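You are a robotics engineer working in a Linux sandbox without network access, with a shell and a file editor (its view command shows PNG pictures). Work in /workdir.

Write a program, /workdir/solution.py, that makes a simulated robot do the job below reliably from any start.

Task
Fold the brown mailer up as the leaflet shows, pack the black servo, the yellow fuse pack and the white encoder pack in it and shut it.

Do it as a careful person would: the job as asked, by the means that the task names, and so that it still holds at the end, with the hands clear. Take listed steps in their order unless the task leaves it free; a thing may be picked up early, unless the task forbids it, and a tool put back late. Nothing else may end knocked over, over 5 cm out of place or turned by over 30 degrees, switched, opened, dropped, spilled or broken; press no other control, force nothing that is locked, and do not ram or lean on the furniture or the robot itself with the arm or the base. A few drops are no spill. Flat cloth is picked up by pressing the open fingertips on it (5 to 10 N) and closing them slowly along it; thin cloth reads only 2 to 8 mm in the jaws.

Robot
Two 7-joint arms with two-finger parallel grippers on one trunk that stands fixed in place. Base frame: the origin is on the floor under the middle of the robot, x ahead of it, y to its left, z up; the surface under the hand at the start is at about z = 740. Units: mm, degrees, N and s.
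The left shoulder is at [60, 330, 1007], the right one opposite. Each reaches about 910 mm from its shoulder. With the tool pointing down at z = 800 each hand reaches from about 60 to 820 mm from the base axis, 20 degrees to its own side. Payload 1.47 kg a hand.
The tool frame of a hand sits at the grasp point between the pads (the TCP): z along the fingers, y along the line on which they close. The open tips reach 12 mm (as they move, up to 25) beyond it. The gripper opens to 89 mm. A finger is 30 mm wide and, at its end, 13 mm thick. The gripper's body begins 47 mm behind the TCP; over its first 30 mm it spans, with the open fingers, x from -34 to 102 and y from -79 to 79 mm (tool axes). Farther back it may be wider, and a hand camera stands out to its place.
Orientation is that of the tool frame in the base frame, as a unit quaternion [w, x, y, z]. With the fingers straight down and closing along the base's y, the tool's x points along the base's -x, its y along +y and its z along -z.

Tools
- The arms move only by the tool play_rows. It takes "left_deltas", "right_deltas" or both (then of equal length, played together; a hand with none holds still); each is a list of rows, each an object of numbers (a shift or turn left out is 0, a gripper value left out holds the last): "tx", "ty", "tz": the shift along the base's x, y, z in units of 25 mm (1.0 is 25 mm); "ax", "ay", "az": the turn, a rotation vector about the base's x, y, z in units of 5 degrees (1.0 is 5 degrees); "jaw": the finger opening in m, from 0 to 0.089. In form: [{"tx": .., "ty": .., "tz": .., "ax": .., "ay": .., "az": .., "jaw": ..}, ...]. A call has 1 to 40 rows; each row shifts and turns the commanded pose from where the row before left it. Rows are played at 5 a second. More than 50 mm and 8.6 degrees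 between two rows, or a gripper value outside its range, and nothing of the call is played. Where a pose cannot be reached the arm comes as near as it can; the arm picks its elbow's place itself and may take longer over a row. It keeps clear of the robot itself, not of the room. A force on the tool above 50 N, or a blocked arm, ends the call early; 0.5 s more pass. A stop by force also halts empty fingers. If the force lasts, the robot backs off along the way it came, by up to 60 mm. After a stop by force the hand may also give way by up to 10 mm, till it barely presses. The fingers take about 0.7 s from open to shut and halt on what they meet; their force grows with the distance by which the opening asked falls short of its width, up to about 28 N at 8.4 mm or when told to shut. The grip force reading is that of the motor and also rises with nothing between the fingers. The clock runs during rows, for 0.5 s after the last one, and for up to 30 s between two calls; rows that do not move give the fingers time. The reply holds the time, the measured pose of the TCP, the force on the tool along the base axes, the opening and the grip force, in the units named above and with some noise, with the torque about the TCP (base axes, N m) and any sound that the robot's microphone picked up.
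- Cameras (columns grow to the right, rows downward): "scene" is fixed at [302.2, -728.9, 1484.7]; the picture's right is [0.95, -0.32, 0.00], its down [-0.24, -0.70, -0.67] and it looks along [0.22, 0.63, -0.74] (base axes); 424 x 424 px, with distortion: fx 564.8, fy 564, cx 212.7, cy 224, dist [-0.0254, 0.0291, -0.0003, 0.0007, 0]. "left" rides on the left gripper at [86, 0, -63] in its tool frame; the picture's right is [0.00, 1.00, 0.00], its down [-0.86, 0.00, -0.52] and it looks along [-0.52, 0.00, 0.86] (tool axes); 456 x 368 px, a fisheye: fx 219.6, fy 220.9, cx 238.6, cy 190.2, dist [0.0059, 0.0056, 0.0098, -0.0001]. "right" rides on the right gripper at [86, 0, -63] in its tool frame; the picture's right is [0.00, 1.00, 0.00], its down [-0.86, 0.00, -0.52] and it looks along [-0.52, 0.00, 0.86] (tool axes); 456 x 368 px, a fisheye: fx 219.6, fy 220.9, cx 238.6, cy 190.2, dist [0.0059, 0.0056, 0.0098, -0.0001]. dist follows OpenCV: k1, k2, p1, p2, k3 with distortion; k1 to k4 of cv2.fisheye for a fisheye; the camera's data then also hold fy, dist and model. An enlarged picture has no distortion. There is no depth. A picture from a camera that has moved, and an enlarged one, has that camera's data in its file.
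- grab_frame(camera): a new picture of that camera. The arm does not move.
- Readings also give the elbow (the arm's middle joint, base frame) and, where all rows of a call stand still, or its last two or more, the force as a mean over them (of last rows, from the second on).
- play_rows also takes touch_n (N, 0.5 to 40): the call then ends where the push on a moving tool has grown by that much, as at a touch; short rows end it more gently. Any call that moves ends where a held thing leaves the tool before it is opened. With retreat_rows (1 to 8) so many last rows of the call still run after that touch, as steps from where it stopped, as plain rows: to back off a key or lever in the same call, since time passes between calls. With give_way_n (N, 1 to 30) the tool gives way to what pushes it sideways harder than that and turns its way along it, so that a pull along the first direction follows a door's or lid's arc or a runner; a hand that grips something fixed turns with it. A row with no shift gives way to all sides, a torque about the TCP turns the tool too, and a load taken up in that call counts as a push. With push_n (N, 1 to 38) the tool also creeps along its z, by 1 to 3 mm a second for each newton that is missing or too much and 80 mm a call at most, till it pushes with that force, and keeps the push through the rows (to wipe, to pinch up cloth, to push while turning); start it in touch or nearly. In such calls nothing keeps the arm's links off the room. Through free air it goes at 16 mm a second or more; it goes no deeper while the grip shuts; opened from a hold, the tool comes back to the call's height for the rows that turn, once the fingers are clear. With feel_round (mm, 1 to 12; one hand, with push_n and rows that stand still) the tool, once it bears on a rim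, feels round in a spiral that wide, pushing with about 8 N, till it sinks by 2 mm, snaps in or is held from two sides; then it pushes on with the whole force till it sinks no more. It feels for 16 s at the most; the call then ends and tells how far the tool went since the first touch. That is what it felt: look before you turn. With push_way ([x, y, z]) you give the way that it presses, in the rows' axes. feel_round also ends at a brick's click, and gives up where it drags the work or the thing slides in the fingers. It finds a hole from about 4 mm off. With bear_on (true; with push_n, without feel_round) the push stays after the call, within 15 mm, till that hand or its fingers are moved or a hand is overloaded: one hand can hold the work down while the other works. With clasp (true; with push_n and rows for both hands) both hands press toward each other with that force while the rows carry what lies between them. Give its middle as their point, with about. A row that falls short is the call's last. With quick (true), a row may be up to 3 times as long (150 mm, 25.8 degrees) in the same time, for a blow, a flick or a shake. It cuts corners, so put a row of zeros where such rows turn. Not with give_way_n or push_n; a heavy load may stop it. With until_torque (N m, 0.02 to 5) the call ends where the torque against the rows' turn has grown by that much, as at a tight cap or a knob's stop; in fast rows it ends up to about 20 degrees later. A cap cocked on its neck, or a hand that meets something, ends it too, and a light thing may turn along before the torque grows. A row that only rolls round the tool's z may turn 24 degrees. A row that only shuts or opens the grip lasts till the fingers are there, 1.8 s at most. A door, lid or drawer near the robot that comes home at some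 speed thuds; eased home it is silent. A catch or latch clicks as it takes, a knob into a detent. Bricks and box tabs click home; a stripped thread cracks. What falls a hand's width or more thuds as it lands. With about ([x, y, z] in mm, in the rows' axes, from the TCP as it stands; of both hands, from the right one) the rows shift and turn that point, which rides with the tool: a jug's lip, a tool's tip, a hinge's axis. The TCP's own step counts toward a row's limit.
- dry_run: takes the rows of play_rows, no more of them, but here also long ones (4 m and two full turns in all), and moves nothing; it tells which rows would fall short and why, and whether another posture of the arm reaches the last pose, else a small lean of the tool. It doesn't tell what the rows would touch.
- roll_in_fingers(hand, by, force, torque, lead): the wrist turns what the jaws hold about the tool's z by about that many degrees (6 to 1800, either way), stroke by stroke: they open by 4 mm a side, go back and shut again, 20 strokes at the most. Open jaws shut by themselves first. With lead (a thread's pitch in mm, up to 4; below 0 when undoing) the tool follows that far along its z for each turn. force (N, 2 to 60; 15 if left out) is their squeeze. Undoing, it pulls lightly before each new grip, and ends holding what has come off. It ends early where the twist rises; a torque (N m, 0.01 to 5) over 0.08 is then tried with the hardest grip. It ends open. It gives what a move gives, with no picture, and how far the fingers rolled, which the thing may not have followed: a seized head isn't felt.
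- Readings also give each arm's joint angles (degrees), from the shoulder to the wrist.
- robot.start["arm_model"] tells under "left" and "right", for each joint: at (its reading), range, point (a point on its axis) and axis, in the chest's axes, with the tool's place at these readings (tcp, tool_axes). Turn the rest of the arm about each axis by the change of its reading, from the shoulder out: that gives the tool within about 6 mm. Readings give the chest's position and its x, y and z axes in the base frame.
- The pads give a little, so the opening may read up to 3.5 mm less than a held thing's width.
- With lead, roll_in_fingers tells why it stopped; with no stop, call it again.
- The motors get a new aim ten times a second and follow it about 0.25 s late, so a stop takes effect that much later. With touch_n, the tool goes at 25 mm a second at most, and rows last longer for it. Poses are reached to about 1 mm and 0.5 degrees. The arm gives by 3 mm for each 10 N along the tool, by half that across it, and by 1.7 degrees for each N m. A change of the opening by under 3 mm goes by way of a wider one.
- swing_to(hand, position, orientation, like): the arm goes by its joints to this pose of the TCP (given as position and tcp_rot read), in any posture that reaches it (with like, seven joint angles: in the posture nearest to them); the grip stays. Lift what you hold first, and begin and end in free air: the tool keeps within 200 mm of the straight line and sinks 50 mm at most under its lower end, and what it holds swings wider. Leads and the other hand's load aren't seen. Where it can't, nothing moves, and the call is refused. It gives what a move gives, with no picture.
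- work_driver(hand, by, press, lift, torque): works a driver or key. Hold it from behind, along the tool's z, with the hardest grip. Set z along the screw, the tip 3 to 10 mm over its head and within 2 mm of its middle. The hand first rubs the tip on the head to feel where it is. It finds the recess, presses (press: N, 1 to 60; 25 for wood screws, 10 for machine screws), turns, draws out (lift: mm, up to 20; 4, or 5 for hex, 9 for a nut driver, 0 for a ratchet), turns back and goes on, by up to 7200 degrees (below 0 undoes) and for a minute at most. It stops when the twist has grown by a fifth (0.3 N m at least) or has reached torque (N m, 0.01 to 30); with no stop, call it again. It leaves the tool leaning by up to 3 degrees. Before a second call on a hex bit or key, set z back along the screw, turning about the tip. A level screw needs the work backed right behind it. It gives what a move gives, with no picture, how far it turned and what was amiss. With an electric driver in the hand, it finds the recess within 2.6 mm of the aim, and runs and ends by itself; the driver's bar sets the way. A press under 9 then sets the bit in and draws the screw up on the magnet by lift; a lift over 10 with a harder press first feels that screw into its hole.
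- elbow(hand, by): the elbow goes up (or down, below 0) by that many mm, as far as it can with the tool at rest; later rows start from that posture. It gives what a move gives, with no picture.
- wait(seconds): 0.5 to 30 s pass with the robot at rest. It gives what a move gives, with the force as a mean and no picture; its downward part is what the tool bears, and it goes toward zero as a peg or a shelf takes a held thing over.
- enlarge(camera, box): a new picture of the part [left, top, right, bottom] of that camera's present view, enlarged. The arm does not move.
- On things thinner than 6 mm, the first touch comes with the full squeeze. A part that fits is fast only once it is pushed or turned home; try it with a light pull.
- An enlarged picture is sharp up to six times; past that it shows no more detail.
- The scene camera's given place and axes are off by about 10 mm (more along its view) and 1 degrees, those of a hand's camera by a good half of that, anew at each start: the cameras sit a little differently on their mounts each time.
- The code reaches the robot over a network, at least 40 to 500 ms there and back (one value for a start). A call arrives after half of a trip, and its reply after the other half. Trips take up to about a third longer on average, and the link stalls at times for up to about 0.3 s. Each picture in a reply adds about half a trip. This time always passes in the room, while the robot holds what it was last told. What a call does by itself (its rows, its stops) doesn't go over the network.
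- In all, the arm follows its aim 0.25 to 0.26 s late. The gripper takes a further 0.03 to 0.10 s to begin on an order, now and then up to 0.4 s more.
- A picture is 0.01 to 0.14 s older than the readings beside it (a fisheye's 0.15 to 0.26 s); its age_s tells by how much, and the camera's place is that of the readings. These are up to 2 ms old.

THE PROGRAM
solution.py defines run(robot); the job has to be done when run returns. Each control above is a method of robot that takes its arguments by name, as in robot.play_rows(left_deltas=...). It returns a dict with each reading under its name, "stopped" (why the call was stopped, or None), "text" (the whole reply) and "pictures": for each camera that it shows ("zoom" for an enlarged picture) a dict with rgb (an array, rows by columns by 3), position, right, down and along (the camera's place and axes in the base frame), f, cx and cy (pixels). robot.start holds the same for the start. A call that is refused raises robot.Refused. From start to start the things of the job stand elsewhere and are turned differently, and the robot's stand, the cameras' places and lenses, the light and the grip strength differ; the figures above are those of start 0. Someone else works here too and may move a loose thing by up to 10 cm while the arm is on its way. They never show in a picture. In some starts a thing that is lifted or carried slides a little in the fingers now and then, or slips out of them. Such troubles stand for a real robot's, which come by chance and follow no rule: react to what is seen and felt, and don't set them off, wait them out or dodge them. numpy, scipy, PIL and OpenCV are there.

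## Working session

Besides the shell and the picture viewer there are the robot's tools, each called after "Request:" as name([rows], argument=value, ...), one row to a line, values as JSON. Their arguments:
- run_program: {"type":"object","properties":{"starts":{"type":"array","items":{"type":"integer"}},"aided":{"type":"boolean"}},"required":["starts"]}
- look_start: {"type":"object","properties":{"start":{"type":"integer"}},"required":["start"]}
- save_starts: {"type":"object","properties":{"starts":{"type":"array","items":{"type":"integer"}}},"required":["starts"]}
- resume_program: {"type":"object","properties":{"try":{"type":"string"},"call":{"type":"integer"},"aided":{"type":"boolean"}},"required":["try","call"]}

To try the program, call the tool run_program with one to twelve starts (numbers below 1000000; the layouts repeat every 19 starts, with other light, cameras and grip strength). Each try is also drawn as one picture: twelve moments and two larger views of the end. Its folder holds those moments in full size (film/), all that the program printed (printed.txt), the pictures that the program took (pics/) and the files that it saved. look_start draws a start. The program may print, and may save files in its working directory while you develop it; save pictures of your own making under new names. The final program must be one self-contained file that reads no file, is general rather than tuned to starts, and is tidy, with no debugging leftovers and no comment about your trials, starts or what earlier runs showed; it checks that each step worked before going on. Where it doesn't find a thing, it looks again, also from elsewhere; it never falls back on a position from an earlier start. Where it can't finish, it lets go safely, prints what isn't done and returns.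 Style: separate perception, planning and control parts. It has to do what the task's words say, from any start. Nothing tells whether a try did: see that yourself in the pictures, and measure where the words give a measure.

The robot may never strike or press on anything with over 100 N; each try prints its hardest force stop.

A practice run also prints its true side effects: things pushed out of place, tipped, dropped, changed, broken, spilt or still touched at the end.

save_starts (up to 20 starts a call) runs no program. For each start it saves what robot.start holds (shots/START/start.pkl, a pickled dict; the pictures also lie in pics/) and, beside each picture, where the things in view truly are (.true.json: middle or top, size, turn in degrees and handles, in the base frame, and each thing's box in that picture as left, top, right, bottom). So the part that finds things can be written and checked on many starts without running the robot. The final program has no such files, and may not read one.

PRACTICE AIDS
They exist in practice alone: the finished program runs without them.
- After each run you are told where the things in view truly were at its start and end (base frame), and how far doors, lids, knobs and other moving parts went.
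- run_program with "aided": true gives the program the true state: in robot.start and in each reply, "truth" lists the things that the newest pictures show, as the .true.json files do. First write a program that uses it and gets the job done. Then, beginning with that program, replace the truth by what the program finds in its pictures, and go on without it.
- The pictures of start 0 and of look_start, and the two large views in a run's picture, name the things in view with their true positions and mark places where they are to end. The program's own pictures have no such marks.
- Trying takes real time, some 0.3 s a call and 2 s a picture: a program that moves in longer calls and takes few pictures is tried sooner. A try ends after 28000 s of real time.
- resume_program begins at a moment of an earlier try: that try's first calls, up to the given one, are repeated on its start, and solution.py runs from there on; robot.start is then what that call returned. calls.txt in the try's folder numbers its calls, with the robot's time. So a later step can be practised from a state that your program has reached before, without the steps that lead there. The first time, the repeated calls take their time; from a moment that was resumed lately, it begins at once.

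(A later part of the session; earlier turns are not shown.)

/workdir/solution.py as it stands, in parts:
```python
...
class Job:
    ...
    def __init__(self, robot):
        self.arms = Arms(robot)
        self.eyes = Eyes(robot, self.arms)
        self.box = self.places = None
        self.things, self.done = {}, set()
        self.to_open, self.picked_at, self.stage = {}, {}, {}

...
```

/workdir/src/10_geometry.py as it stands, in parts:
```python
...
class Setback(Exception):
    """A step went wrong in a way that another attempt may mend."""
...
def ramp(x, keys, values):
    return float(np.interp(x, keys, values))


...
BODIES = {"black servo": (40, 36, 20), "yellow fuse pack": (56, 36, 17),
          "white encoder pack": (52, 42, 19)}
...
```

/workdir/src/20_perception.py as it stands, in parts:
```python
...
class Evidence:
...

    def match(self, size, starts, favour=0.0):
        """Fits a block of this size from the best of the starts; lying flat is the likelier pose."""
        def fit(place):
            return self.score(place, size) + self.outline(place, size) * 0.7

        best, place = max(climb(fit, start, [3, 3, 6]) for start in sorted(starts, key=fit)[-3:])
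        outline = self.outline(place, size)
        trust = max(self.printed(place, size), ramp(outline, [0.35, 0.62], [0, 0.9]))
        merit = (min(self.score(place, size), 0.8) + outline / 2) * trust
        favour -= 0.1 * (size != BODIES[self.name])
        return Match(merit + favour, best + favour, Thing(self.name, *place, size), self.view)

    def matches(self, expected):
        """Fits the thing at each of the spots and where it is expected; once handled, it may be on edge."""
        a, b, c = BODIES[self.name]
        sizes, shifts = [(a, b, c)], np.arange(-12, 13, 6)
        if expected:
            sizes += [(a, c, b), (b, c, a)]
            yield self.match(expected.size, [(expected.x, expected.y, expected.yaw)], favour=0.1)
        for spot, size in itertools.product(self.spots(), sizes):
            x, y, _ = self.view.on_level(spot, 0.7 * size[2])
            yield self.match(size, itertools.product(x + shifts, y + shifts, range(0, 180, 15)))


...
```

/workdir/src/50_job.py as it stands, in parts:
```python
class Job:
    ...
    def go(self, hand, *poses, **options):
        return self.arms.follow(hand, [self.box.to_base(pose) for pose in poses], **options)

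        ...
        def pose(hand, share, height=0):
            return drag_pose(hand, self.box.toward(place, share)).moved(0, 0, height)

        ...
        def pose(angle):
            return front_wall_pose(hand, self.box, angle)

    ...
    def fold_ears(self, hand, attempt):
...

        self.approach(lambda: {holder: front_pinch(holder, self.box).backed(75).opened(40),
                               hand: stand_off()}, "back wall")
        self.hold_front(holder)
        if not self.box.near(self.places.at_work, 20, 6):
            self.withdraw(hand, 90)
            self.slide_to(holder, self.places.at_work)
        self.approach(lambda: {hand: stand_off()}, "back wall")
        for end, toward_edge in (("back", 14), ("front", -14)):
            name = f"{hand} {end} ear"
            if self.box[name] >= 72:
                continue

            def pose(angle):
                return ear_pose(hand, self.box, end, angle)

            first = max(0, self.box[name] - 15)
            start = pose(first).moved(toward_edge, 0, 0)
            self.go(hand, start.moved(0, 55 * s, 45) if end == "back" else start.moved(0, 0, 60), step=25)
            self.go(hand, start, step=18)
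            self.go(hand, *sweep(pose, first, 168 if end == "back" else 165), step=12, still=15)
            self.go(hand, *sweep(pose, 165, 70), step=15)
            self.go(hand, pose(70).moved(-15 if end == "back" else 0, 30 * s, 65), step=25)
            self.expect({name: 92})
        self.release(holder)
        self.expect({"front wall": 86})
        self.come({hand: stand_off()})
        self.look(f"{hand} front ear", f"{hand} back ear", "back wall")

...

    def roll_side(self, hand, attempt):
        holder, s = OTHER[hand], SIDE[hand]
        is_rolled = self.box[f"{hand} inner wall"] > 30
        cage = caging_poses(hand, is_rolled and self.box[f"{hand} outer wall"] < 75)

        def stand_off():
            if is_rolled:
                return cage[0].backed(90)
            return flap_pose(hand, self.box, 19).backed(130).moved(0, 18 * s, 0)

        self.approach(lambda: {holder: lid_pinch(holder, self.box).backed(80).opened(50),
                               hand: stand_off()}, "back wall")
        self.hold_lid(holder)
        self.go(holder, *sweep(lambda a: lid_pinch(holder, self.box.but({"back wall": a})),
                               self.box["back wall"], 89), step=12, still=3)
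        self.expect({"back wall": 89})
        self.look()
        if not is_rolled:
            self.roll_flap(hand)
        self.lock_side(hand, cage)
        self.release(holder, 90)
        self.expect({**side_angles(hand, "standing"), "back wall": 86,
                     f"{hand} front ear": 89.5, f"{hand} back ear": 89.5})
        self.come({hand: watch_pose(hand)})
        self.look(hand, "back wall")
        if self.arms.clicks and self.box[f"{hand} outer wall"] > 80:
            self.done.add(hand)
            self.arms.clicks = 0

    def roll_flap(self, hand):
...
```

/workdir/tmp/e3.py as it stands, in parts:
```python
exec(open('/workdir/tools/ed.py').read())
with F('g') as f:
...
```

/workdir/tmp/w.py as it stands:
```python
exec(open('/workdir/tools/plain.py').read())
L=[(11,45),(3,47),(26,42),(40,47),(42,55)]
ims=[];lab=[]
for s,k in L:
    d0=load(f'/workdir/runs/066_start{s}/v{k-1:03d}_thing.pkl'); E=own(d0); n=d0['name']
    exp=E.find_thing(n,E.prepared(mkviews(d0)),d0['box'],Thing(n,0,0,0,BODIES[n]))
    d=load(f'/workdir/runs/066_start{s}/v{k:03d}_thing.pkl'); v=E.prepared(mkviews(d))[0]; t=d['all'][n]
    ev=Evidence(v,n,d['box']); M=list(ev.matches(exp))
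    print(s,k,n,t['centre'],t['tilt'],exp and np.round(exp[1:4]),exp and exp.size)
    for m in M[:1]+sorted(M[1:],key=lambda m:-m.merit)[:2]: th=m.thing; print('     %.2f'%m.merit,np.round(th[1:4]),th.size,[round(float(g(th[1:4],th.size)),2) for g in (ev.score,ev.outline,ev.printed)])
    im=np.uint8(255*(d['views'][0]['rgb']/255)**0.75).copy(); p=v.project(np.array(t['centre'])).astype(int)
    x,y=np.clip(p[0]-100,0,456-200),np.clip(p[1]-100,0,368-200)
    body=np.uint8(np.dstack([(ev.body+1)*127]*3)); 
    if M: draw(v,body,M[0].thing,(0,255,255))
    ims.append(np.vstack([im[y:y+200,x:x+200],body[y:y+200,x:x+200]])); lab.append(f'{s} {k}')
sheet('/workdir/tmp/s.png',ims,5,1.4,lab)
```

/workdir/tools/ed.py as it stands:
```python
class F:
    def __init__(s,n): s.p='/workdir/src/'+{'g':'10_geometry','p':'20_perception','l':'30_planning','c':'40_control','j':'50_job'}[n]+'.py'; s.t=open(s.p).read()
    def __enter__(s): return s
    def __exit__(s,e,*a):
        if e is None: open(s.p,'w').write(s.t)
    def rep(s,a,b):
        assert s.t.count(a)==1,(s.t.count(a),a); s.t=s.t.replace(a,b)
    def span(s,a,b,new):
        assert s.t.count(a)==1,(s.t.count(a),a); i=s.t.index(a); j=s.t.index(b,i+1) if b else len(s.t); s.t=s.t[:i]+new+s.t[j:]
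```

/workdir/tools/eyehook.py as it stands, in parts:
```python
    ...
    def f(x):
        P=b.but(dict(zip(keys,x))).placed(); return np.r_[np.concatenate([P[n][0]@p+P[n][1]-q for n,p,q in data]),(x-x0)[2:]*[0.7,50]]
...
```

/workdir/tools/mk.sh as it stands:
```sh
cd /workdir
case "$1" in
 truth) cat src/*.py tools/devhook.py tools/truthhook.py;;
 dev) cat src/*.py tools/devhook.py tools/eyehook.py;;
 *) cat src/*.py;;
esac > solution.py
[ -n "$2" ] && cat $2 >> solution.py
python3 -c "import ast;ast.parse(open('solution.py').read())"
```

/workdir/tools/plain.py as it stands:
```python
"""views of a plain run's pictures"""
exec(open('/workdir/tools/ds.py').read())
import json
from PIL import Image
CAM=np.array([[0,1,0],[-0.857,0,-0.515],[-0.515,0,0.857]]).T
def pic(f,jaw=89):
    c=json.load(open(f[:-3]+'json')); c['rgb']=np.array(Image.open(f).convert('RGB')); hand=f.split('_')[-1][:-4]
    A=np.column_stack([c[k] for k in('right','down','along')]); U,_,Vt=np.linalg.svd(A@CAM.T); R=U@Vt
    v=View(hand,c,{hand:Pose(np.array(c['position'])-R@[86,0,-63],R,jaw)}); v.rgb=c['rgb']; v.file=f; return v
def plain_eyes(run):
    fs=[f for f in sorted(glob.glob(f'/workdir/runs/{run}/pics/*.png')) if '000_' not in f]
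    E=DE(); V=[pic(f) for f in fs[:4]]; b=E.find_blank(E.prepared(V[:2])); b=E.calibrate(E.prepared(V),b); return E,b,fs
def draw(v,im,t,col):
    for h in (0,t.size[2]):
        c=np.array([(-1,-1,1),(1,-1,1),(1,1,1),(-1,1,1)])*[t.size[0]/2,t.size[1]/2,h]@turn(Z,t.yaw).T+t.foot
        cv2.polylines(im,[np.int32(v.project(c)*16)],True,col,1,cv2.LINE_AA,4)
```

```bash
cd /workdir; cp -r src old/src_066; cat > tmp/p.py <<'E'
exec(open('/workdir/tools/ed.py').read())
with F('p') as f:
    f.rep('''    def match(self, size, starts, favour=0.0):
        """Fits a block of this size from the best of the starts; lying flat is the likelier pose."""
''','''    def match(self, size, starts, is_expected=False):
        """Fits a block of this size from the best of the starts; lying flat is the likelier pose.

        A thing on edge shows little of its colour, so where it is expected its outline is enough.
        """
''')
    f.rep('''        favour -= 0.1 * (size != BODIES[self.name])
''','''        is_on_edge = size != BODIES[self.name]
        if is_expected and is_on_edge:
            merit = max(merit, outline + 0.18)
        favour = 0.1 * is_expected - 0.1 * is_on_edge
''')
    f.rep("expected.yaw)], favour=0.1)","expected.yaw)], is_expected=True)")
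with F('j') as f:
    f.rep('''        for end, toward_edge in (("back", 14), ("front", -14)):
''','''        for end, toward_edge in (("back", ramp(self.box["back wall"], [64, 74], [19, 14])), ("front", -14)):
''')
    f.rep('''            self.go(hand, start, step=18)
''','''            if self.go(hand, start, step=8, touch_n=15):
                raise Setback(f"a finger met something beside the {name}")
''')
    f.rep('''        if self.arms.clicks and self.box[f"{hand} outer wall"] > 80:
            self.done.add(hand)
            self.arms.clicks = 0
''','''        if self.box[f"{hand} outer wall"] > 80:
            if self.arms.clicks or self.stage.get(hand) == "pressed":
                self.done.add(hand)
            self.stage[hand], self.arms.clicks = "pressed", 0
''')
    f.rep('''    def roll_side(self, hand, attempt):
''','''    def roll_side(self, hand, attempt):
        """A side is done if it stands by itself; with no click heard, it is pressed home once more."""
''')
E
python3 tmp/p.py; python3 tmp/w.py | grep -A1 white; awk 'length>112' src/*.py; grep -c click runs/066_start14/log.txt; grep -n "roll the right" -A22 runs/066_start14/log.txt | cut -c1-220
```

```text
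11 45 white encoder pack [561.0, -300.0, 766.0] 90 [ 559. -299.  102.] (42, 19, 52)
     0.77 [ 560. -300.  105.] (42, 19, 52) [0.07, 0.59, 0.06]
--
3 47 white encoder pack [564.0, -318.0, 766.0] 90 [ 561. -317.  104.] (42, 19, 52)
     0.78 [ 562. -319.  104.] (42, 19, 52) [0.03, 0.6, 0.07]
--
26 42 white encoder pack [607.0, -318.0, 766.0] 90 [ 606. -320.  102.] (42, 19, 52)
     0.78 [ 609. -320.  106.] (42, 19, 52) [0.14, 0.6, 0.09]
--
40 47 white encoder pack [562.0, -298.0, 761.0] 90 [ 563. -298.  105.] (52, 19, 42)
     0.75 [ 561. -298.  108.] (52, 19, 42) [-0.01, 0.57, 0.11]
--
42 55 white encoder pack [565.0, -318.0, 761.0] 90 [ 565. -317.  104.] (52, 19, 42)
     0.68 [ 565. -319.  103.] (52, 19, 42) [-0.34, 0.5, 0.45]
1
70:## roll the right side in t651
71-   swing left [13, -18, -9, 133, -3, 64, -160] [5, -18, -2, 133, -1, 65, -84] 2.6s
72-  v32 t660 ag0.98 (470.6,-18.9,0.6) Lfe=90 Lbe=90 Rfe=93 Rbe=95 bw=87 fw=88 Low=90 Lwt=84 Liw=96 | err [0.9 0.6 0.1] 
73-  v33 t667 ag0.95 (467.1,-19.3,0.4) Lfe=90 Lbe=90 Rfe=93 Rbe=95 bw=88 fw=87 Low=90 Lwt=84 Liw=96 | err [ 1.8  0.2 -0.2] 
74-   ! t690 ['stopped in row 4 (right hand): the held thing left the tool; the commanded pose is now the measured one'] 
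75-  v34 t713 ag0.93 (467.3,-18.7,0.5) Lfe=90 Lbe=90 Rfe=90 Rbe=90 bw=87 fw=87 Low=90 Lwt=84 Liw=96 Row=90 Rwt=84 Riw=96 | err [0.8 0.4 0.2] 
76:The attempt to roll the right side in didn't take.
77-   swing left [4, -18, -1, 133, 0, 65, -86] [4, -18, -1, 133, 0, 65, -147] 2.1s
78-  v35 t721 ag0.97 (466.8,-18.5,0.8) Lfe=90 Lbe=90 Rfe=90 Rbe=90 bw=87 fw=87 Low=90 Lwt=84 Liw=96 Row=90 Rwt=84 Riw=96 | err [0.7 0.7 0.3] 
79-   swing left [9, -18, -5, 133, -2, 65, -161] [4, -17, -1, 133, 0, 65, -84] 2.5s
80-  v36 t730 ag0.98 (466.8,-18.4,0.4) Lfe=90 Lbe=90 Rfe=90 Rbe=90 bw=87 fw=88 Low=90 Lwt=84 Liw=96 Row=90 Rwt=84 Riw=96 | err [ 0.6  0.8 -0.1] 
81-  v37 t736 ag0.96 (462.5,-17.5,0.5) Lfe=90 Lbe=90 Rfe=90 Rbe=90 bw=88 fw=87 Low=90 Lwt=84 Liw=96 Row=90 Rwt=84 Riw=96 | err [0.7 0.5 0.4] 
82-  v38 t766 ag0.96 (462.5,-17.8,0.4) Lfe=90 Lbe=90 Rfe=90 Rbe=90 bw=87 fw=87 Low=90 Lwt=84 Liw=96 Row=90 Rwt=84 Riw=96 | err [0.7 0.5 0.3] Riw+4
83:The attempt to roll the right side in didn't take.
84-   swing left [4, -18, -1, 133, 0, 65, -86] [6, -18, -3, 133, -1, 65, -146] 2.2s
85-  v39 t774 ag0.97 (462.1,-17.7,0.7) Lfe=90 Lbe=90 Rfe=90 Rbe=90 bw=87 fw=87 Low=90 Lwt=84 Liw=96 Row=90 Rwt=84 Riw=96 | err [0.5 0.6 0.4] Riw+4
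86-   swing left [8, -18, -4, 133, -2, 65, -161] [5, -18, -1, 133, -1, 65, -84] 2.5s
87-  v40 t782 ag0.98 (463.5,-17.7,0.3) Lfe=90 Lbe=90 Rfe=90 Rbe=90 bw=87 fw=87 Low=90 Lwt=84 Liw=96 Row=90 Rwt=84 Riw=96 | err [1.9 0.6 0.1] Riw+4
88-  v41 t789 ag0.84 (462.4,-16.9,0.8) Lfe=90 Lbe=90 Rfe=90 Rbe=90 bw=89 fw=86 Low=90 Lwt=84 Liw=96 Row=90 Rwt=84 Riw=96 | err [1.1 0.4 0.7] Riw+4
89-  v42 t819 ag0.95 (461.1,-16.7,0.6) Lfe=90 Lbe=90 Rfe=90 Rbe=90 bw=87 fw=87 Low=90 Lwt=84 Liw=96 Row=90 Rwt=84 Riw=96 | err [1.  0.6 0.3] Rwt-4 Riw+4
90:The attempt to roll the right side in didn't take.
91-   swing left [4, -18, -1, 133, 0, 65, -86] [4, -18, -2, 133, 0, 65, -147] 2.2s
92-  v43 t827 ag0.97 (460.8,-16.5,0.8) Lfe=90 Lbe=90 Rfe=90 Rbe=90 bw=87 fw=87 Low=90 Lwt=84 Liw=96 Row=90 Rwt=84 Riw=96 | err [1.  0.8 0.4] Rwt-4 Riw+4
93-   swing left [9, -18, -5, 133, -2, 65, -161] [6, -18, -2, 133, -1, 65, -84] 2.6s
94-  v44 t836 ag0.98 (460.9,-16.7,0.5) Lfe=90 Lbe=90 Rfe=90 Rbe=90 bw=87 fw=87 Low=90 Lwt=84 Liw=96 Row=90 Rwt=84 Riw=96 | err [1.1 0.7 0.1] Rwt-4 Riw+4
95-  v45 t843 ag0.87 (460.4,-16.1,0.8) Lfe=90 Lbe=90 Rfe=90 Rbe=90 bw=88 fw=87 Low=90 Lwt=84 Liw=96 Row=90 Rwt=84 Riw=96 | err [0.7 0.5 0.5] Rwt-4 Riw+4
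96-  v46 t872 ag0.93 (460.4,-15.7,0.5) Lfe=90 Lbe=90 Rfe=90 Rbe=90 bw=87 fw=87 Low=90 Lwt=84 Liw=96 Row=90 Rwt=84 Riw=96 | err [0.8 0.6 0.2] Rwt-5 Riw+5
97:The attempt to roll the right side in didn't take.
98-   Q l 3:18 -27:14 -8:8 115:135 -3:68 50:72 -161:-83 r -20:11 -30:18 -8:51 116:146 -38:51 22:72 -164:-111
99:Stopped: couldn't roll the right side in. Not done: roll the right side in; pack the black servo; pack the yellow fuse pack; pack the white encoder pack; fold the left lid wing in; fold the right lid wing in; bend the
```

```bash
cd /workdir; cat > tmp/p.py <<'E'
exec(open('/workdir/tools/ed.py').read())
with F('j') as f:
    f.rep('''            if self.arms.clicks or self.stage.get(hand) == "pressed":
                self.done.add(hand)
            self.stage[hand], self.arms.clicks = "pressed", 0
''','''            if self.arms.clicks or hand in self.pressed_home:
                self.done.add(hand)
            self.pressed_home.add(hand)
            self.arms.clicks = 0
''')
    f.rep("self.things, self.done = {}, set()","self.things, self.done, self.pressed_home = {}, set(), set()")
E
python3 tmp/p.py; sh tools/mk.sh dev tools/standup.py; tail -3 solution.py
```

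```text
        raise Unfinished('trial over')
Job.survey=survey
COLLECT=0
```

Request:
run_program(starts=[11,3,26,40,42,14], aided=true)

```text
start 11: the program ran to its end; ended at 1124 s after 539 calls; force stops 0; side effects: none; picture: runs/067_start11/film.png
truly, at the start (base frame, mm): brown mailer middle [412.0, -31.0, 741.0], turned -97.0 degrees; black servo middle [370.0, 215.0, 750.0], turned 97.0 degrees; brown mailer inside top [416.0, -32.0, 743.0], turned -97.0 degrees; yellow fuse pack middle [469.0, 246.0, 748.0], turned 25.0 degrees; white encoder pack middle [479.0, -317.0, 749.0], turned 18.0 degrees; brown mailer left inner wall middle [436.0, 156.0, 741.0], turned to 0.0 degrees (shut 90.0, open 0.0); brown mailer left wall top middle [432.0, 122.0, 741.0], turned to 0.0 degrees (shut 90.0, open 0.0); brown mailer left back ear middle [512.0, 67.0, 741.0], turned to 0.0 degrees (shut 90.0, open 0.0); brown mailer left outer wall middle [427.0, 88.0, 741.0], turned to -0.0 degrees (shut 90.0, open 0.0); brown mailer left lid wing middle [598.0, 46.0, 741.0], turned to 0.0 degrees (shut 90.0, open 0.0); brown mailer left front ear middle [340.0, 89.0, 741.0], turned to -0.0 degrees (shut 90.0, open 0.0); brown mailer right back ear middle [484.0, -151.0, 741.0], turned to 0.0 degrees (shut 90.0, open 0.0); brown mailer right outer wall middle [396.0, -150.0, 741.0], turned to -0.0 degrees (shut 90.0, open 0.0); brown mailer right wall top middle [392.0, -185.0, 741.0], turned to 0.0 degrees (shut 90.0, open 0.0); brown mailer right inner wall middle [388.0, -219.0, 741.0], turned to 0.0 degrees (shut 90.0, open 0.0); brown mailer back wall middle [499.0, -43.0, 741.0], turned to -0.0 degrees (shut 90.0, open 0.0)
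truly, at the end (base frame, mm): brown mailer middle [448.0, -17.0, 741.0], turned -93.0 degrees; brown mailer right wall top middle [443.0, -102.0, 805.0], turned to 82.7 degrees (shut 90.0, open 0.0); brown mailer left wall top middle [452.0, 68.0, 805.0], turned to 85.4 degrees (shut 90.0, open 0.0); brown mailer right front ear middle [409.0, -100.0, 774.0], turned to 89.5 degrees (shut 90.0, open 0.0); brown mailer left front ear middle [417.0, 70.0, 774.0], turned to 89.6 degrees (shut 90.0, open 0.0); brown mailer right lid wing middle [448.0, -94.0, 782.0], turned to 91.6 degrees (shut 90.0, open 0.0); brown mailer left lid wing middle [456.0, 59.0, 782.0], turned to 92.5 degrees (shut 90.0, open 0.0); brown mailer right outer wall middle [443.0, -106.0, 773.0], turned to 89.6 degrees (shut 90.0, open 0.0); brown mailer right inner wall middle [444.0, -98.0, 774.0], turned to 96.6 degrees (shut 90.0, open 0.0); brown mailer left outer wall middle [452.0, 71.0, 773.0], turned to 89.5 degrees (shut 90.0, open 0.0); brown mailer left inner wall middle [452.0, 64.0, 774.0], turned to 93.9 degrees (shut 90.0, open 0.0); brown mailer lid middle [452.0, -17.0, 805.0], turned to 92.4 degrees (shut 90.0, open 0.0); brown mailer tuck flap middle [396.0, -15.0, 778.0], turned to 86.0 degrees (shut 90.0, open 0.0); brown mailer front wall middle [388.0, -14.0, 772.0], turned to 83.7 degrees (shut 90.0, open 0.0); brown mailer back wall middle [506.0, -20.0, 773.0], turned to 86.9 degrees (shut 90.0, open 0.0); mailer leaflet middle [803.0, -53.0, 873.0], turned -92.0 degrees
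truly, parts that move: brown mailer left inner wall turns from 90 (shut) to 0 (open) degrees: 0 at the start, 0 to 108.4 on the way, 93.9 at the end; brown mailer left wall top turns from 90 (shut) to 0 (open) degrees: 0 at the start, -0.2 to 98.8 on the way, 85.4 at the end; brown mailer left back ear turns from 90 (shut) to 0 (open) degrees: 0 at the start, -1.4 to 162.8 on the way, 89.5 at the end; brown mailer left outer wall turns from 90 (shut) to 0 (open) degrees: -0 at the start, -0 to 90.6 on the way, 89.5 at the end; brown mailer left lid wing turns from 90 (shut) to 0 (open) degrees: 0 at the start, 0 to 163.6 on the way, 92.5 at the end; brown mailer left front ear turns from 90 (shut) to 0 (open) degrees: -0 at the start, -25.6 to 165.4 on the way, 89.6 at the end; brown mailer right back ear turns from 90 (shut) to 0 (open) degrees: 0 at the start, 0 to 159.1 on the way, 89.5 at the end; brown mailer right outer wall turns from 90 (shut) to 0 (open) degrees: -0 at the start, -0.1 to 90.4 on the way, 89.6 at the end
Setback while trying to pack the yellow fuse pack: stopped in row 18 (left hand): the held thing left the tool; the commanded pose is now the measured one
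Setback while trying to pack the yellow fuse pack: stopped in row 5 (left hand): the held thing left the tool; the commanded pose is now the measured one
Setback while trying to pack the white encoder pack: stopped in row 17 (right hand): the held thing left the tool; the commanded pose is now the measured one
The mailer is folded, packed and shut.

start 3: the program ran to its end; ended at 1023 s after 469 calls; force stops 0; side effects: none; picture: runs/067_start3/film.png
truly, at the start (base frame, mm): brown mailer middle [464.0, -23.0, 741.0], turned -121.0 degrees; black servo middle [431.0, 192.0, 750.0], turned 79.0 degrees; brown mailer inside top [467.0, -25.0, 743.0], turned -121.0 degrees; yellow fuse pack middle [533.0, 248.0, 748.0], turned -68.0 degrees; white encoder pack middle [472.0, -480.0, 749.0], turned 12.0 degrees; brown mailer left front ear middle [445.0, 116.0, 741.0], turned to -0.0 degrees (shut 90.0, open 0.0); brown mailer left outer wall middle [525.0, 80.0, 741.0], turned to -0.0 degrees (shut 90.0, open 0.0); brown mailer left wall top middle [543.0, 110.0, 741.0], turned to 0.0 degrees (shut 90.0, open 0.0); brown mailer left inner wall middle [560.0, 140.0, 741.0], turned to 0.0 degrees (shut 90.0, open 0.0); brown mailer front wall middle [388.0, 22.0, 741.0], turned to 0.0 degrees (shut 90.0, open 0.0); brown mailer right inner wall middle [367.0, -186.0, 741.0], turned to 0.0 degrees (shut 90.0, open 0.0); brown mailer right wall top middle [385.0, -156.0, 741.0], turned to 0.0 degrees (shut 90.0, open 0.0); brown mailer left back ear middle [594.0, 27.0, 741.0], turned to 0.0 degrees (shut 90.0, open 0.0); brown mailer right outer wall middle [402.0, -126.0, 741.0], turned to -0.0 degrees (shut 90.0, open 0.0); brown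 mailer right back ear middle [482.0, -162.0, 741.0], turned to 0.0 degrees (shut 90.0, open 0.0); brown mailer back wall middle [540.0, -68.0, 741.0], turned to -0.0 degrees (shut 90.0, open 0.0)
truly, at the end (base frame, mm): brown mailer middle [447.0, -42.0, 741.0], turned -92.0 degrees; brown mailer right wall top middle [444.0, -127.0, 805.0], turned to 85.6 degrees (shut 90.0, open 0.0); brown mailer left wall top middle [450.0, 44.0, 805.0], turned to 83.6 degrees (shut 90.0, open 0.0); brown mailer right front ear middle [409.0, -125.0, 774.0], turned to 89.6 degrees (shut 90.0, open 0.0); brown mailer left front ear middle [415.0, 45.0, 774.0], turned to 89.7 degrees (shut 90.0, open 0.0); brown mailer right lid wing middle [445.0, -119.0, 782.0], turned to 89.9 degrees (shut 90.0, open 0.0); brown mailer right outer wall middle [444.0, -130.0, 773.0], turned to 89.6 degrees (shut 90.0, open 0.0); brown mailer right inner wall middle [444.0, -123.0, 774.0], turned to 93.7 degrees (shut 90.0, open 0.0); brown mailer left lid wing middle [451.0, 35.0, 782.0], turned to 90.3 degrees (shut 90.0, open 0.0); brown mailer left outer wall middle [450.0, 47.0, 773.0], turned to 89.6 degrees (shut 90.0, open 0.0); brown mailer left inner wall middle [450.0, 40.0, 774.0], turned to 95.7 degrees (shut 90.0, open 0.0); brown mailer lid middle [449.0, -42.0, 805.0], turned to 89.5 degrees (shut 90.0, open 0.0); brown mailer tuck flap middle [393.0, -40.0, 778.0], turned to 89.1 degrees (shut 90.0, open 0.0); brown mailer front wall middle [387.0, -39.0, 772.0], turned to 83.6 degrees (shut 90.0, open 0.0); brown mailer back wall middle [503.0, -44.0, 773.0], turned to 89.7 degrees (shut 90.0, open 0.0)
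truly, parts that move: brown mailer left front ear turns from 90 (shut) to 0 (open) degrees: -0 at the start, -27.9 to 169.4 on the way, 89.7 at the end; brown mailer left outer wall turns from 90 (shut) to 0 (open) degrees: -0 at the start, -0 to 90.7 on the way, 89.6 at the end; brown mailer left wall top turns from 90 (shut) to 0 (open) degrees: 0 at the start, -0.2 to 97.7 on the way, 83.6 at the end; brown mailer left inner wall turns from 90 (shut) to 0 (open) degrees: 0 at the start, 0 to 108.5 on the way, 95.7 at the end; brown mailer front wall turns from 90 (shut) to 0 (open) degrees: 0 at the start, 0 to 146.5 on the way, 83.6 at the end; brown mailer right inner wall turns from 90 (shut) to 0 (open) degrees: 0 at the start, -0.4 to 109.4 on the way, 93.7 at the end; brown mailer right wall top turns from 90 (shut) to 0 (open) degrees: 0 at the start, 0 to 97.7 on the way, 85.6 at the end; brown mailer left back ear turns from 90 (shut) to 0 (open) degrees: 0 at the start, -1.2 to 164.3 on the way, 89.5 at the end
The trial stand-up failed
The mailer is folded, packed and shut.

start 26: the program ran to its end; ended at 960 s after 434 calls; force stops 0; side effects: none; picture: runs/067_start26/film.png
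truly, at the start (base frame, mm): brown mailer middle [554.0, -49.0, 741.0], turned -102.0 degrees; black servo middle [540.0, 223.0, 750.0], turned -98.0 degrees; brown mailer inside top [558.0, -50.0, 743.0], turned -102.0 degrees; yellow fuse pack middle [662.0, 222.0, 748.0], turned 168.0 degrees; white encoder pack middle [507.0, -340.0, 749.0], turned -96.0 degrees; brown mailer right back ear middle [616.0, -174.0, 741.0], turned to 0.0 degrees (shut 90.0, open 0.0); brown mailer right inner wall middle [515.0, -234.0, 741.0], turned to 0.0 degrees (shut 90.0, open 0.0); brown mailer right wall top middle [522.0, -201.0, 741.0], turned to 0.0 degrees (shut 90.0, open 0.0); brown mailer right lid wing middle [705.0, -183.0, 741.0], turned to 0.0 degrees (shut 90.0, open 0.0); brown mailer right outer wall middle [529.0, -166.0, 741.0], turned to -0.0 degrees (shut 90.0, open 0.0); brown mailer back wall middle [640.0, -67.0, 741.0], turned to -0.0 degrees (shut 90.0, open 0.0); brown mailer right front ear middle [447.0, -139.0, 741.0], turned to -0.0 degrees (shut 90.0, open 0.0); brown mailer lid middle [725.0, -85.0, 741.0], turned to -0.0 degrees (shut 90.0, open 0.0); brown mailer left front ear middle [492.0, 76.0, 741.0], turned to -0.0 degrees (shut 90.0, open 0.0); brown mailer left inner wall middle [593.0, 136.0, 741.0], turned to 0.0 degrees (shut 90.0, open 0.0); brown mailer left wall top middle [586.0, 103.0, 741.0], turned to 0.0 degrees (shut 90.0, open 0.0)
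truly, at the end (base frame, mm): brown mailer middle [511.0, -16.0, 741.0], turned -90.0 degrees; brown mailer right wall top middle [511.0, -101.0, 805.0], turned to 81.2 degrees (shut 90.0, open 0.0); brown mailer left wall top middle [511.0, 70.0, 805.0], turned to 84.1 degrees (shut 90.0, open 0.0); brown mailer right front ear middle [476.0, -101.0, 774.0], turned to 89.5 degrees (shut 90.0, open 0.0); brown mailer left front ear middle [476.0, 69.0, 774.0], turned to 89.5 degrees (shut 90.0, open 0.0); brown mailer right lid wing middle [513.0, -91.0, 781.0], turned to 93.9 degrees (shut 90.0, open 0.0); brown mailer left lid wing middle [513.0, 60.0, 781.0], turned to 93.3 degrees (shut 90.0, open 0.0); brown mailer right outer wall middle [511.0, -104.0, 773.0], turned to 89.6 degrees (shut 90.0, open 0.0); brown mailer right inner wall middle [511.0, -97.0, 775.0], turned to 98.0 degrees (shut 90.0, open 0.0); brown mailer left outer wall middle [511.0, 73.0, 773.0], turned to 89.6 degrees (shut 90.0, open 0.0); brown mailer left inner wall middle [511.0, 66.0, 774.0], turned to 95.3 degrees (shut 90.0, open 0.0); brown mailer lid middle [513.0, -16.0, 804.0], turned to 91.1 degrees (shut 90.0, open 0.0); brown mailer tuck flap middle [458.0, -16.0, 776.0], turned to 87.8 degrees (shut 90.0, open 0.0); brown mailer front wall middle [451.0, -16.0, 772.0], turned to 83.6 degrees (shut 90.0, open 0.0); brown mailer back wall middle [568.0, -16.0, 773.0], turned to 89.3 degrees (shut 90.0, open 0.0)
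truly, parts that move: brown mailer right back ear turns from 90 (shut) to 0 (open) degrees: 0 at the start, 0 to 161.4 on the way, 89.5 at the end; brown mailer right inner wall turns from 90 (shut) to 0 (open) degrees: 0 at the start, 0 to 109.1 on the way, 98 at the end; brown mailer right wall top turns from 90 (shut) to 0 (open) degrees: 0 at the start, 0 to 97.7 on the way, 81.2 at the end; brown mailer right lid wing turns from 90 (shut) to 0 (open) degrees: 0 at the start, 0 to 165.2 on the way, 93.9 at the end; brown mailer right outer wall turns from 90 (shut) to 0 (open) degrees: -0 at the start, -0 to 90.5 on the way, 89.6 at the end; brown mailer back wall turns from 90 (shut) to 0 (open) degrees: -0 at the start, -0 to 89.3 on the way, 89.3 at the end; brown mailer right front ear turns from 90 (shut) to 0 (open) degrees: -0 at the start, -23.2 to 161.7 on the way, 89.5 at the end; brown mailer lid turns from 90 (shut) to 0 (open) degrees: -0 at the start, -0.4 to 91.1 on the way, 91.1 at the end
The trial could not reach
The mailer is folded, packed and shut.

start 40: the program ran to its end; ended at 942 s after 445 calls; force stops 0; side effects: none; picture: runs/067_start40/film.png
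truly, at the start (base frame, mm): brown mailer middle [370.0, 71.0, 741.0], turned -95.0 degrees; black servo middle [630.0, 319.0, 750.0], turned 90.0 degrees; brown mailer inside top [374.0, 71.0, 743.0], turned -95.0 degrees; yellow fuse pack middle [548.0, 302.0, 748.0], turned 38.0 degrees; white encoder pack middle [505.0, -306.0, 749.0], turned -89.0 degrees; brown mailer left inner wall middle [387.0, 260.0, 741.0], turned to 0.0 degrees (shut 90.0, open 0.0); brown mailer left wall top middle [384.0, 226.0, 741.0], turned to 0.0 degrees (shut 90.0, open 0.0); brown mailer right back ear middle [446.0, -46.0, 741.0], turned to 0.0 degrees (shut 90.0, open 0.0); brown mailer left outer wall middle [381.0, 191.0, 741.0], turned to -0.0 degrees (shut 90.0, open 0.0); brown mailer right inner wall middle [352.0, -117.0, 741.0], turned to 0.0 degrees (shut 90.0, open 0.0); brown mailer right wall top middle [355.0, -83.0, 741.0], turned to 0.0 degrees (shut 90.0, open 0.0); brown mailer right outer wall middle [358.0, -48.0, 741.0], turned to -0.0 degrees (shut 90.0, open 0.0); brown mailer left back ear middle [466.0, 173.0, 741.0], turned to 0.0 degrees (shut 90.0, open 0.0); brown mailer right lid wing middle [534.0, -45.0, 741.0], turned to 0.0 degrees (shut 90.0, open 0.0); brown mailer left front ear middle [294.0, 189.0, 741.0], turned to -0.0 degrees (shut 90.0, open 0.0); brown mailer left lid wing middle [553.0, 155.0, 741.0], turned to 0.0 degrees (shut 90.0, open 0.0)
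truly, at the end (base frame, mm): brown mailer middle [466.0, -22.0, 741.0], turned -89.0 degrees; brown mailer right wall top middle [467.0, -107.0, 805.0], turned to 81.5 degrees (shut 90.0, open 0.0); brown mailer left wall top middle [465.0, 63.0, 805.0], turned to 81.7 degrees (shut 90.0, open 0.0); brown mailer right front ear middle [433.0, -108.0, 773.0], turned to 89.5 degrees (shut 90.0, open 0.0); brown mailer left front ear middle [431.0, 63.0, 773.0], turned to 89.5 degrees (shut 90.0, open 0.0); brown mailer right lid wing middle [472.0, -98.0, 781.0], turned to 91.6 degrees (shut 90.0, open 0.0); brown mailer left lid wing middle [469.0, 54.0, 781.0], turned to 93.3 degrees (shut 90.0, open 0.0); brown mailer right outer wall middle [467.0, -111.0, 773.0], turned to 89.6 degrees (shut 90.0, open 0.0); brown mailer right inner wall middle [467.0, -103.0, 775.0], turned to 97.8 degrees (shut 90.0, open 0.0); brown mailer left outer wall middle [465.0, 66.0, 773.0], turned to 89.6 degrees (shut 90.0, open 0.0); brown mailer left inner wall middle [465.0, 59.0, 775.0], turned to 97.6 degrees (shut 90.0, open 0.0); brown mailer lid middle [471.0, -22.0, 805.0], turned to 92.9 degrees (shut 90.0, open 0.0); brown mailer tuck flap middle [414.0, -23.0, 777.0], turned to 85.9 degrees (shut 90.0, open 0.0); brown mailer front wall middle [407.0, -23.0, 773.0], turned to 85.8 degrees (shut 90.0, open 0.0); brown mailer back wall middle [524.0, -21.0, 773.0], turned to 87.0 degrees (shut 90.0, open 0.0)
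truly, parts that move: brown mailer left inner wall turns from 90 (shut) to 0 (open) degrees: 0 at the start, 0 to 109.6 on the way, 97.6 at the end; brown mailer left wall top turns from 90 (shut) to 0 (open) degrees: 0 at the start, -0.2 to 98 on the way, 81.7 at the end; brown mailer right back ear turns from 90 (shut) to 0 (open) degrees: 0 at the start, 0 to 160.4 on the way, 89.5 at the end; brown mailer left outer wall turns from 90 (shut) to 0 (open) degrees: -0 at the start, -0 to 90.6 on the way, 89.6 at the end; brown mailer right inner wall turns from 90 (shut) to 0 (open) degrees: 0 at the start, -0.2 to 108.9 on the way, 97.8 at the end; brown mailer right wall top turns from 90 (shut) to 0 (open) degrees: 0 at the start, 0 to 98.6 on the way, 81.5 at the end; brown mailer right outer wall turns from 90 (shut) to 0 (open) degrees: -0 at the start, -0.1 to 90.5 on the way, 89.6 at the end; brown mailer left back ear turns from 90 (shut) to 0 (open) degrees: 0 at the start, -1.3 to 165.3 on the way, 89.5 at the end
The trial could not reach
Setback while trying to pack the white encoder pack: stopped in row 19 (right hand): the held thing left the tool; the commanded pose is now the measured one
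The mailer is folded, packed and shut.

start 42: the program ran to its end; ended at 1077 s after 462 calls; force stops 0; side effects: none; picture: runs/067_start42/film.png
truly, at the start (base frame, mm): brown mailer middle [559.0, -42.0, 741.0], turned -124.0 degrees; black servo middle [548.0, 271.0, 750.0], turned 51.0 degrees; brown mailer inside top [562.0, -44.0, 743.0], turned -124.0 degrees; yellow fuse pack middle [459.0, 298.0, 748.0], turned 174.0 degrees; white encoder pack middle [555.0, -302.0, 749.0], turned 59.0 degrees; brown mailer right inner wall middle [453.0, -199.0, 741.0], turned to 0.0 degrees (shut 90.0, open 0.0); brown mailer right wall top middle [472.0, -170.0, 741.0], turned to 0.0 degrees (shut 90.0, open 0.0); brown mailer right outer wall middle [491.0, -142.0, 741.0], turned to -0.0 degrees (shut 90.0, open 0.0); brown mailer right front ear middle [425.0, -85.0, 741.0], turned to -0.0 degrees (shut 90.0, open 0.0); brown mailer right back ear middle [569.0, -182.0, 741.0], turned to 0.0 degrees (shut 90.0, open 0.0); brown mailer front wall middle [486.0, 7.0, 741.0], turned to 0.0 degrees (shut 90.0, open 0.0); brown mailer left front ear middle [548.0, 97.0, 741.0], turned to -0.0 degrees (shut 90.0, open 0.0); brown mailer back wall middle [632.0, -91.0, 741.0], turned to -0.0 degrees (shut 90.0, open 0.0); brown mailer right lid wing middle [647.0, -223.0, 741.0], turned to 0.0 degrees (shut 90.0, open 0.0); brown mailer left wall top middle [645.0, 86.0, 741.0], turned to 0.0 degrees (shut 90.0, open 0.0); brown mailer left outer wall middle [626.0, 57.0, 741.0], turned to -0.0 degrees (shut 90.0, open 0.0)
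truly, at the end (base frame, mm): brown mailer middle [472.0, -16.0, 741.0], turned -92.0 degrees; brown mailer right wall top middle [469.0, -101.0, 805.0], turned to 81.2 degrees (shut 90.0, open 0.0); brown mailer left wall top middle [474.0, 70.0, 805.0], turned to 83.7 degrees (shut 90.0, open 0.0); brown mailer right front ear middle [435.0, -100.0, 774.0], turned to 89.5 degrees (shut 90.0, open 0.0); brown mailer left front ear middle [440.0, 70.0, 774.0], turned to 89.5 degrees (shut 90.0, open 0.0); brown mailer right lid wing middle [470.0, -91.0, 781.0], turned to 92.9 degrees (shut 90.0, open 0.0); brown mailer right outer wall middle [469.0, -104.0, 773.0], turned to 89.6 degrees (shut 90.0, open 0.0); brown mailer right inner wall middle [469.0, -97.0, 775.0], turned to 98.0 degrees (shut 90.0, open 0.0); brown mailer left lid wing middle [474.0, 60.0, 781.0], turned to 93.1 degrees (shut 90.0, open 0.0); brown mailer left outer wall middle [474.0, 73.0, 773.0], turned to 89.6 degrees (shut 90.0, open 0.0); brown mailer left inner wall middle [474.0, 66.0, 774.0], turned to 95.6 degrees (shut 90.0, open 0.0); brown mailer lid middle [472.0, -16.0, 804.0], turned to 89.5 degrees (shut 90.0, open 0.0); brown mailer tuck flap middle [418.0, -14.0, 775.0], turned to 89.8 degrees (shut 90.0, open 0.0); brown mailer front wall middle [412.0, -14.0, 773.0], turned to 84.8 degrees (shut 90.0, open 0.0)
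truly, parts that move: brown mailer right inner wall turns from 90 (shut) to 0 (open) degrees: 0 at the start, 0 to 109 on the way, 98 at the end; brown mailer right wall top turns from 90 (shut) to 0 (open) degrees: 0 at the start, 0 to 97.5 on the way, 81.2 at the end; brown mailer right outer wall turns from 90 (shut) to 0 (open) degrees: -0 at the start, -0.1 to 90.5 on the way, 89.6 at the end; brown mailer right front ear turns from 90 (shut) to 0 (open) degrees: -0 at the start, -21 to 162.2 on the way, 89.5 at the end; brown mailer right back ear turns from 90 (shut) to 0 (open) degrees: 0 at the start, 0 to 161 on the way, 89.5 at the end; brown mailer front wall turns from 90 (shut) to 0 (open) degrees: 0 at the start, -0.1 to 144 on the way, 84.8 at the end; brown mailer left front ear turns from 90 (shut) to 0 (open) degrees: -0 at the start, -21 to 169.8 on the way, 89.5 at the end; brown mailer back wall turns from 90 (shut) to 0 (open) degrees: -0 at the start, -0 to 91.2 on the way, 91.2 at the end
The mailer is folded, packed and shut.

start 14: the program ran to its end; ended at 1053 s after 446 calls; force stops 0; side effects: none; picture: runs/067_start14/film.png
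truly, at the start (base frame, mm): brown mailer middle [421.0, -145.0, 741.0], turned -71.0 degrees; black servo middle [416.0, 158.0, 750.0], turned -179.0 degrees; brown mailer inside top [425.0, -143.0, 743.0], turned -71.0 degrees; yellow fuse pack middle [335.0, 174.0, 748.0], turned 59.0 degrees; white encoder pack middle [438.0, -420.0, 749.0], turned -81.0 degrees; brown mailer left back ear middle [468.0, -13.0, 741.0], turned to 0.0 degrees (shut 90.0, open 0.0); brown mailer left inner wall middle [361.0, 34.0, 741.0], turned to 0.0 degrees (shut 90.0, open 0.0); brown mailer left wall top middle [372.0, 2.0, 741.0], turned to 0.0 degrees (shut 90.0, open 0.0); brown mailer left lid wing middle [555.0, 6.0, 741.0], turned to 0.0 degrees (shut 90.0, open 0.0); brown mailer left outer wall middle [383.0, -31.0, 741.0], turned to -0.0 degrees (shut 90.0, open 0.0); brown mailer right inner wall middle [482.0, -324.0, 741.0], turned to 0.0 degrees (shut 90.0, open 0.0); brown mailer right wall top middle [471.0, -291.0, 741.0], turned to 0.0 degrees (shut 90.0, open 0.0); brown mailer right front ear middle [375.0, -277.0, 741.0], turned to -0.0 degrees (shut 90.0, open 0.0); brown mailer right outer wall middle [460.0, -258.0, 741.0], turned to -0.0 degrees (shut 90.0, open 0.0); brown mailer right back ear middle [539.0, -221.0, 741.0], turned to 0.0 degrees (shut 90.0, open 0.0); brown mailer back wall middle [505.0, -116.0, 741.0], turned to -0.0 degrees (shut 90.0, open 0.0)
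truly, at the end (base frame, mm): brown mailer middle [474.0, -24.0, 741.0], turned -89.0 degrees; brown mailer left wall top middle [473.0, 61.0, 805.0], turned to 81.2 degrees (shut 90.0, open 0.0); brown mailer right wall top middle [476.0, -109.0, 805.0], turned to 85.0 degrees (shut 90.0, open 0.0); brown mailer left front ear middle [439.0, 60.0, 773.0], turned to 89.5 degrees (shut 90.0, open 0.0); brown mailer right front ear middle [443.0, -110.0, 773.0], turned to 89.5 degrees (shut 90.0, open 0.0); brown mailer left lid wing middle [477.0, 52.0, 782.0], turned to 92.3 degrees (shut 90.0, open 0.0); brown mailer right lid wing middle [480.0, -100.0, 782.0], turned to 91.4 degrees (shut 90.0, open 0.0); brown mailer left outer wall middle [473.0, 64.0, 773.0], turned to 89.6 degrees (shut 90.0, open 0.0); brown mailer left inner wall middle [473.0, 57.0, 775.0], turned to 98.0 degrees (shut 90.0, open 0.0); brown mailer right outer wall middle [476.0, -113.0, 773.0], turned to 89.5 degrees (shut 90.0, open 0.0); brown mailer right inner wall middle [476.0, -105.0, 774.0], turned to 94.3 degrees (shut 90.0, open 0.0); brown mailer lid middle [479.0, -24.0, 805.0], turned to 92.5 degrees (shut 90.0, open 0.0); brown mailer tuck flap middle [423.0, -25.0, 778.0], turned to 86.2 degrees (shut 90.0, open 0.0); brown mailer front wall middle [416.0, -25.0, 773.0], turned to 86.0 degrees (shut 90.0, open 0.0); brown mailer back wall middle [533.0, -23.0, 773.0], turned to 86.9 degrees (shut 90.0, open 0.0)
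truly, parts that move: brown mailer left back ear turns from 90 (shut) to 0 (open) degrees: 0 at the start, -1.3 to 166.2 on the way, 89.5 at the end; brown mailer left inner wall turns from 90 (shut) to 0 (open) degrees: 0 at the start, 0 to 109.1 on the way, 98 at the end; brown mailer left wall top turns from 90 (shut) to 0 (open) degrees: 0 at the start, -0.2 to 98 on the way, 81.2 at the end; brown mailer left lid wing turns from 90 (shut) to 0 (open) degrees: 0 at the start, 0 to 162.6 on the way, 92.3 at the end; brown mailer left outer wall turns from 90 (shut) to 0 (open) degrees: -0 at the start, -0 to 90.5 on the way, 89.6 at the end; brown mailer right inner wall turns from 90 (shut) to 0 (open) degrees: 0 at the start, -0.2 to 109.1 on the way, 94.3 at the end; brown mailer right wall top turns from 90 (shut) to 0 (open) degrees: 0 at the start, 0 to 98.5 on the way, 85 at the end; brown mailer right front ear turns from 90 (shut) to 0 (open) degrees: -0 at the start, -27.9 to 162.6 on the way, 89.5 at the end
The mailer is folded, packed and shut.
```

```bash
cd /workdir; sh tools/mk.sh; cp -r src old/src_068; cp solution.py old/solution_068.py; wc -l solution.py; awk 'length>112' solution.py | wc -l; python3 -m pyflakes solution.py 2>&1 | head; grep -n -i "truth\|pickle\|open(\|debug\|DEV\|trial\|earlier\|start [0-9]" solution.py; grep -n "print(" solution.py; tail -5 solution.py; for s in 11 3 26 40 42 14; do echo == $s; grep -h "tilt 9\|None \[" runs/067_start$s/log.txt | cut -c1-120 | head -14; done
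```

```text
2097 solution.py
0
python3.13: No module named pyflakes
1482:                print(f"Stopped: {reason}. Not done: " + "; ".join(step[0] for step in steps[index:]))
1484:        print("The mailer is folded, packed and shut.")
1494:                print(f"Setback while trying to {what}: {reason}")
1499:            print(f"The attempt to {what} didn't take.")
1604:                print(f"The {hand} hand isn't clear: {reason}")
            self.expect({"tuck flap": 45})


def run(robot):
    Job(robot).carry_out()
== 11
  v35 black servo ([576.0, 283.0, 75.0], (40, 20, 36)) err [-2.  4.  0.] tilt 90
  v36 black servo ([576.0, 278.0, 75.0], (40, 20, 36)) err [-2. -1.  0.] tilt 90
  v39 yellow fuse pack ([540.0, 361.0, 74.0], (56, 17, 36)) err [-1.  3. -2.] tilt 90
  v40 yellow fuse pack ([541.0, 357.0, 74.0], (56, 17, 36)) err [-0. -1. -2.] tilt 90
  v54 white encoder pack ([555.0, -299.0, 105.0], (52, 19, 42)) err [-3.  0.  0.] tilt 90
  v55 white encoder pack ([557.0, -299.0, 104.0], (52, 19, 42)) err [-1. -0. -1.] tilt 90
== 3
  v37 black servo ([622.0, 300.0, 74.0], (40, 20, 36)) err [-2.  1. -1.] tilt 90
  v38 black servo ([622.0, 298.0, 74.0], (40, 20, 36)) err [-2. -1. -2.] tilt 90
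  v45 white encoder pack ([563.0, -338.0, 104.0], (52, 19, 42)) err [-3.  1. -1.] tilt 90
  v46 white encoder pack ([566.0, -340.0, 104.0], (52, 19, 42)) err [-0. -1. -1.] tilt 90
== 26
  v33 black servo ([585.0, 298.0, 72.0], (40, 20, 36)) err [-2. -0. -3.] tilt 90
  v34 black servo ([585.0, 295.0, 72.0], (40, 20, 36)) err [-2. -3. -3.] tilt 90
  v41 white encoder pack ([607.0, -337.0, 106.0], (52, 19, 42)) err [0. 1. 1.] tilt 90
  v42 white encoder pack ([608.0, -339.0, 104.0], (52, 19, 42)) err [ 1. -1. -1.] tilt 90
== 40
  v36 yellow fuse pack ([547.0, 382.0, 75.0], (56, 17, 36)) err [2. 2. 0.] tilt 90
  v37 yellow fuse pack ([546.0, 379.0, 74.0], (56, 17, 36)) err [ 1. -1. -1.] tilt 90
  v40 white encoder pack ([565.0, -298.0, 105.0], (52, 19, 42)) err [1. 1. 0.] tilt 90
  v41 white encoder pack ([564.0, -299.0, 105.0], (52, 19, 42)) err [0. 0. 0.] tilt 90
== 42
  v36 black servo ([580.0, 247.0, 30.0], (40, 36, 20)) err [  1.   5. -88.] tilt 90
  v37 black servo ([577.0, 248.0, 132.0], (36, 20, 40)) err [-2.  6. 14.] tilt 90
  v38 black servo ([577.0, 244.0, 122.0], (36, 20, 40)) err [-2.  2.  4.] tilt 90
  v39 black servo ([578.0, 244.0, 120.0], (36, 20, 40)) err [-1.  2.  2.] tilt 90
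  v42 yellow fuse pack ([547.0, 359.0, 74.0], (56, 17, 36)) err [-0.  1. -1.] tilt 90
  v43 yellow fuse pack ([549.0, 358.0, 74.0], (56, 17, 36)) err [ 2. -0. -1.] tilt 90
  v46 white encoder pack ([566.0, -318.0, 105.0], (42, 19, 52)) err [-1.  1.  6.] tilt 90
  v47 white encoder pack ([566.0, -320.0, 102.0], (42, 19, 52)) err [-1. -1.  3.] tilt 90
== 14
  v35 black servo ([566.0, 282.0, 75.0], (40, 20, 36)) err [1. 2. 0.] tilt 90
  v36 black servo ([566.0, 281.0, 74.0], (40, 20, 36)) err [ 1.  1. -2.] tilt 90
  v39 yellow fuse pack ([548.0, 378.0, 74.0], (56, 17, 36)) err [ 2. -0. -1.] tilt 90
  v40 yellow fuse pack ([546.0, 378.0, 75.0], (56, 17, 36)) err [ 0. -0.  0.] tilt 90
  v43 white encoder pack ([604.0, -301.0, 104.0], (42, 19, 52)) err [ 0. -1. 18.] tilt 90
  v44 white encoder pack ([606.0, -300.0, 105.0], (42, 19, 52)) err [ 2. -0. 19.] tilt 90
```

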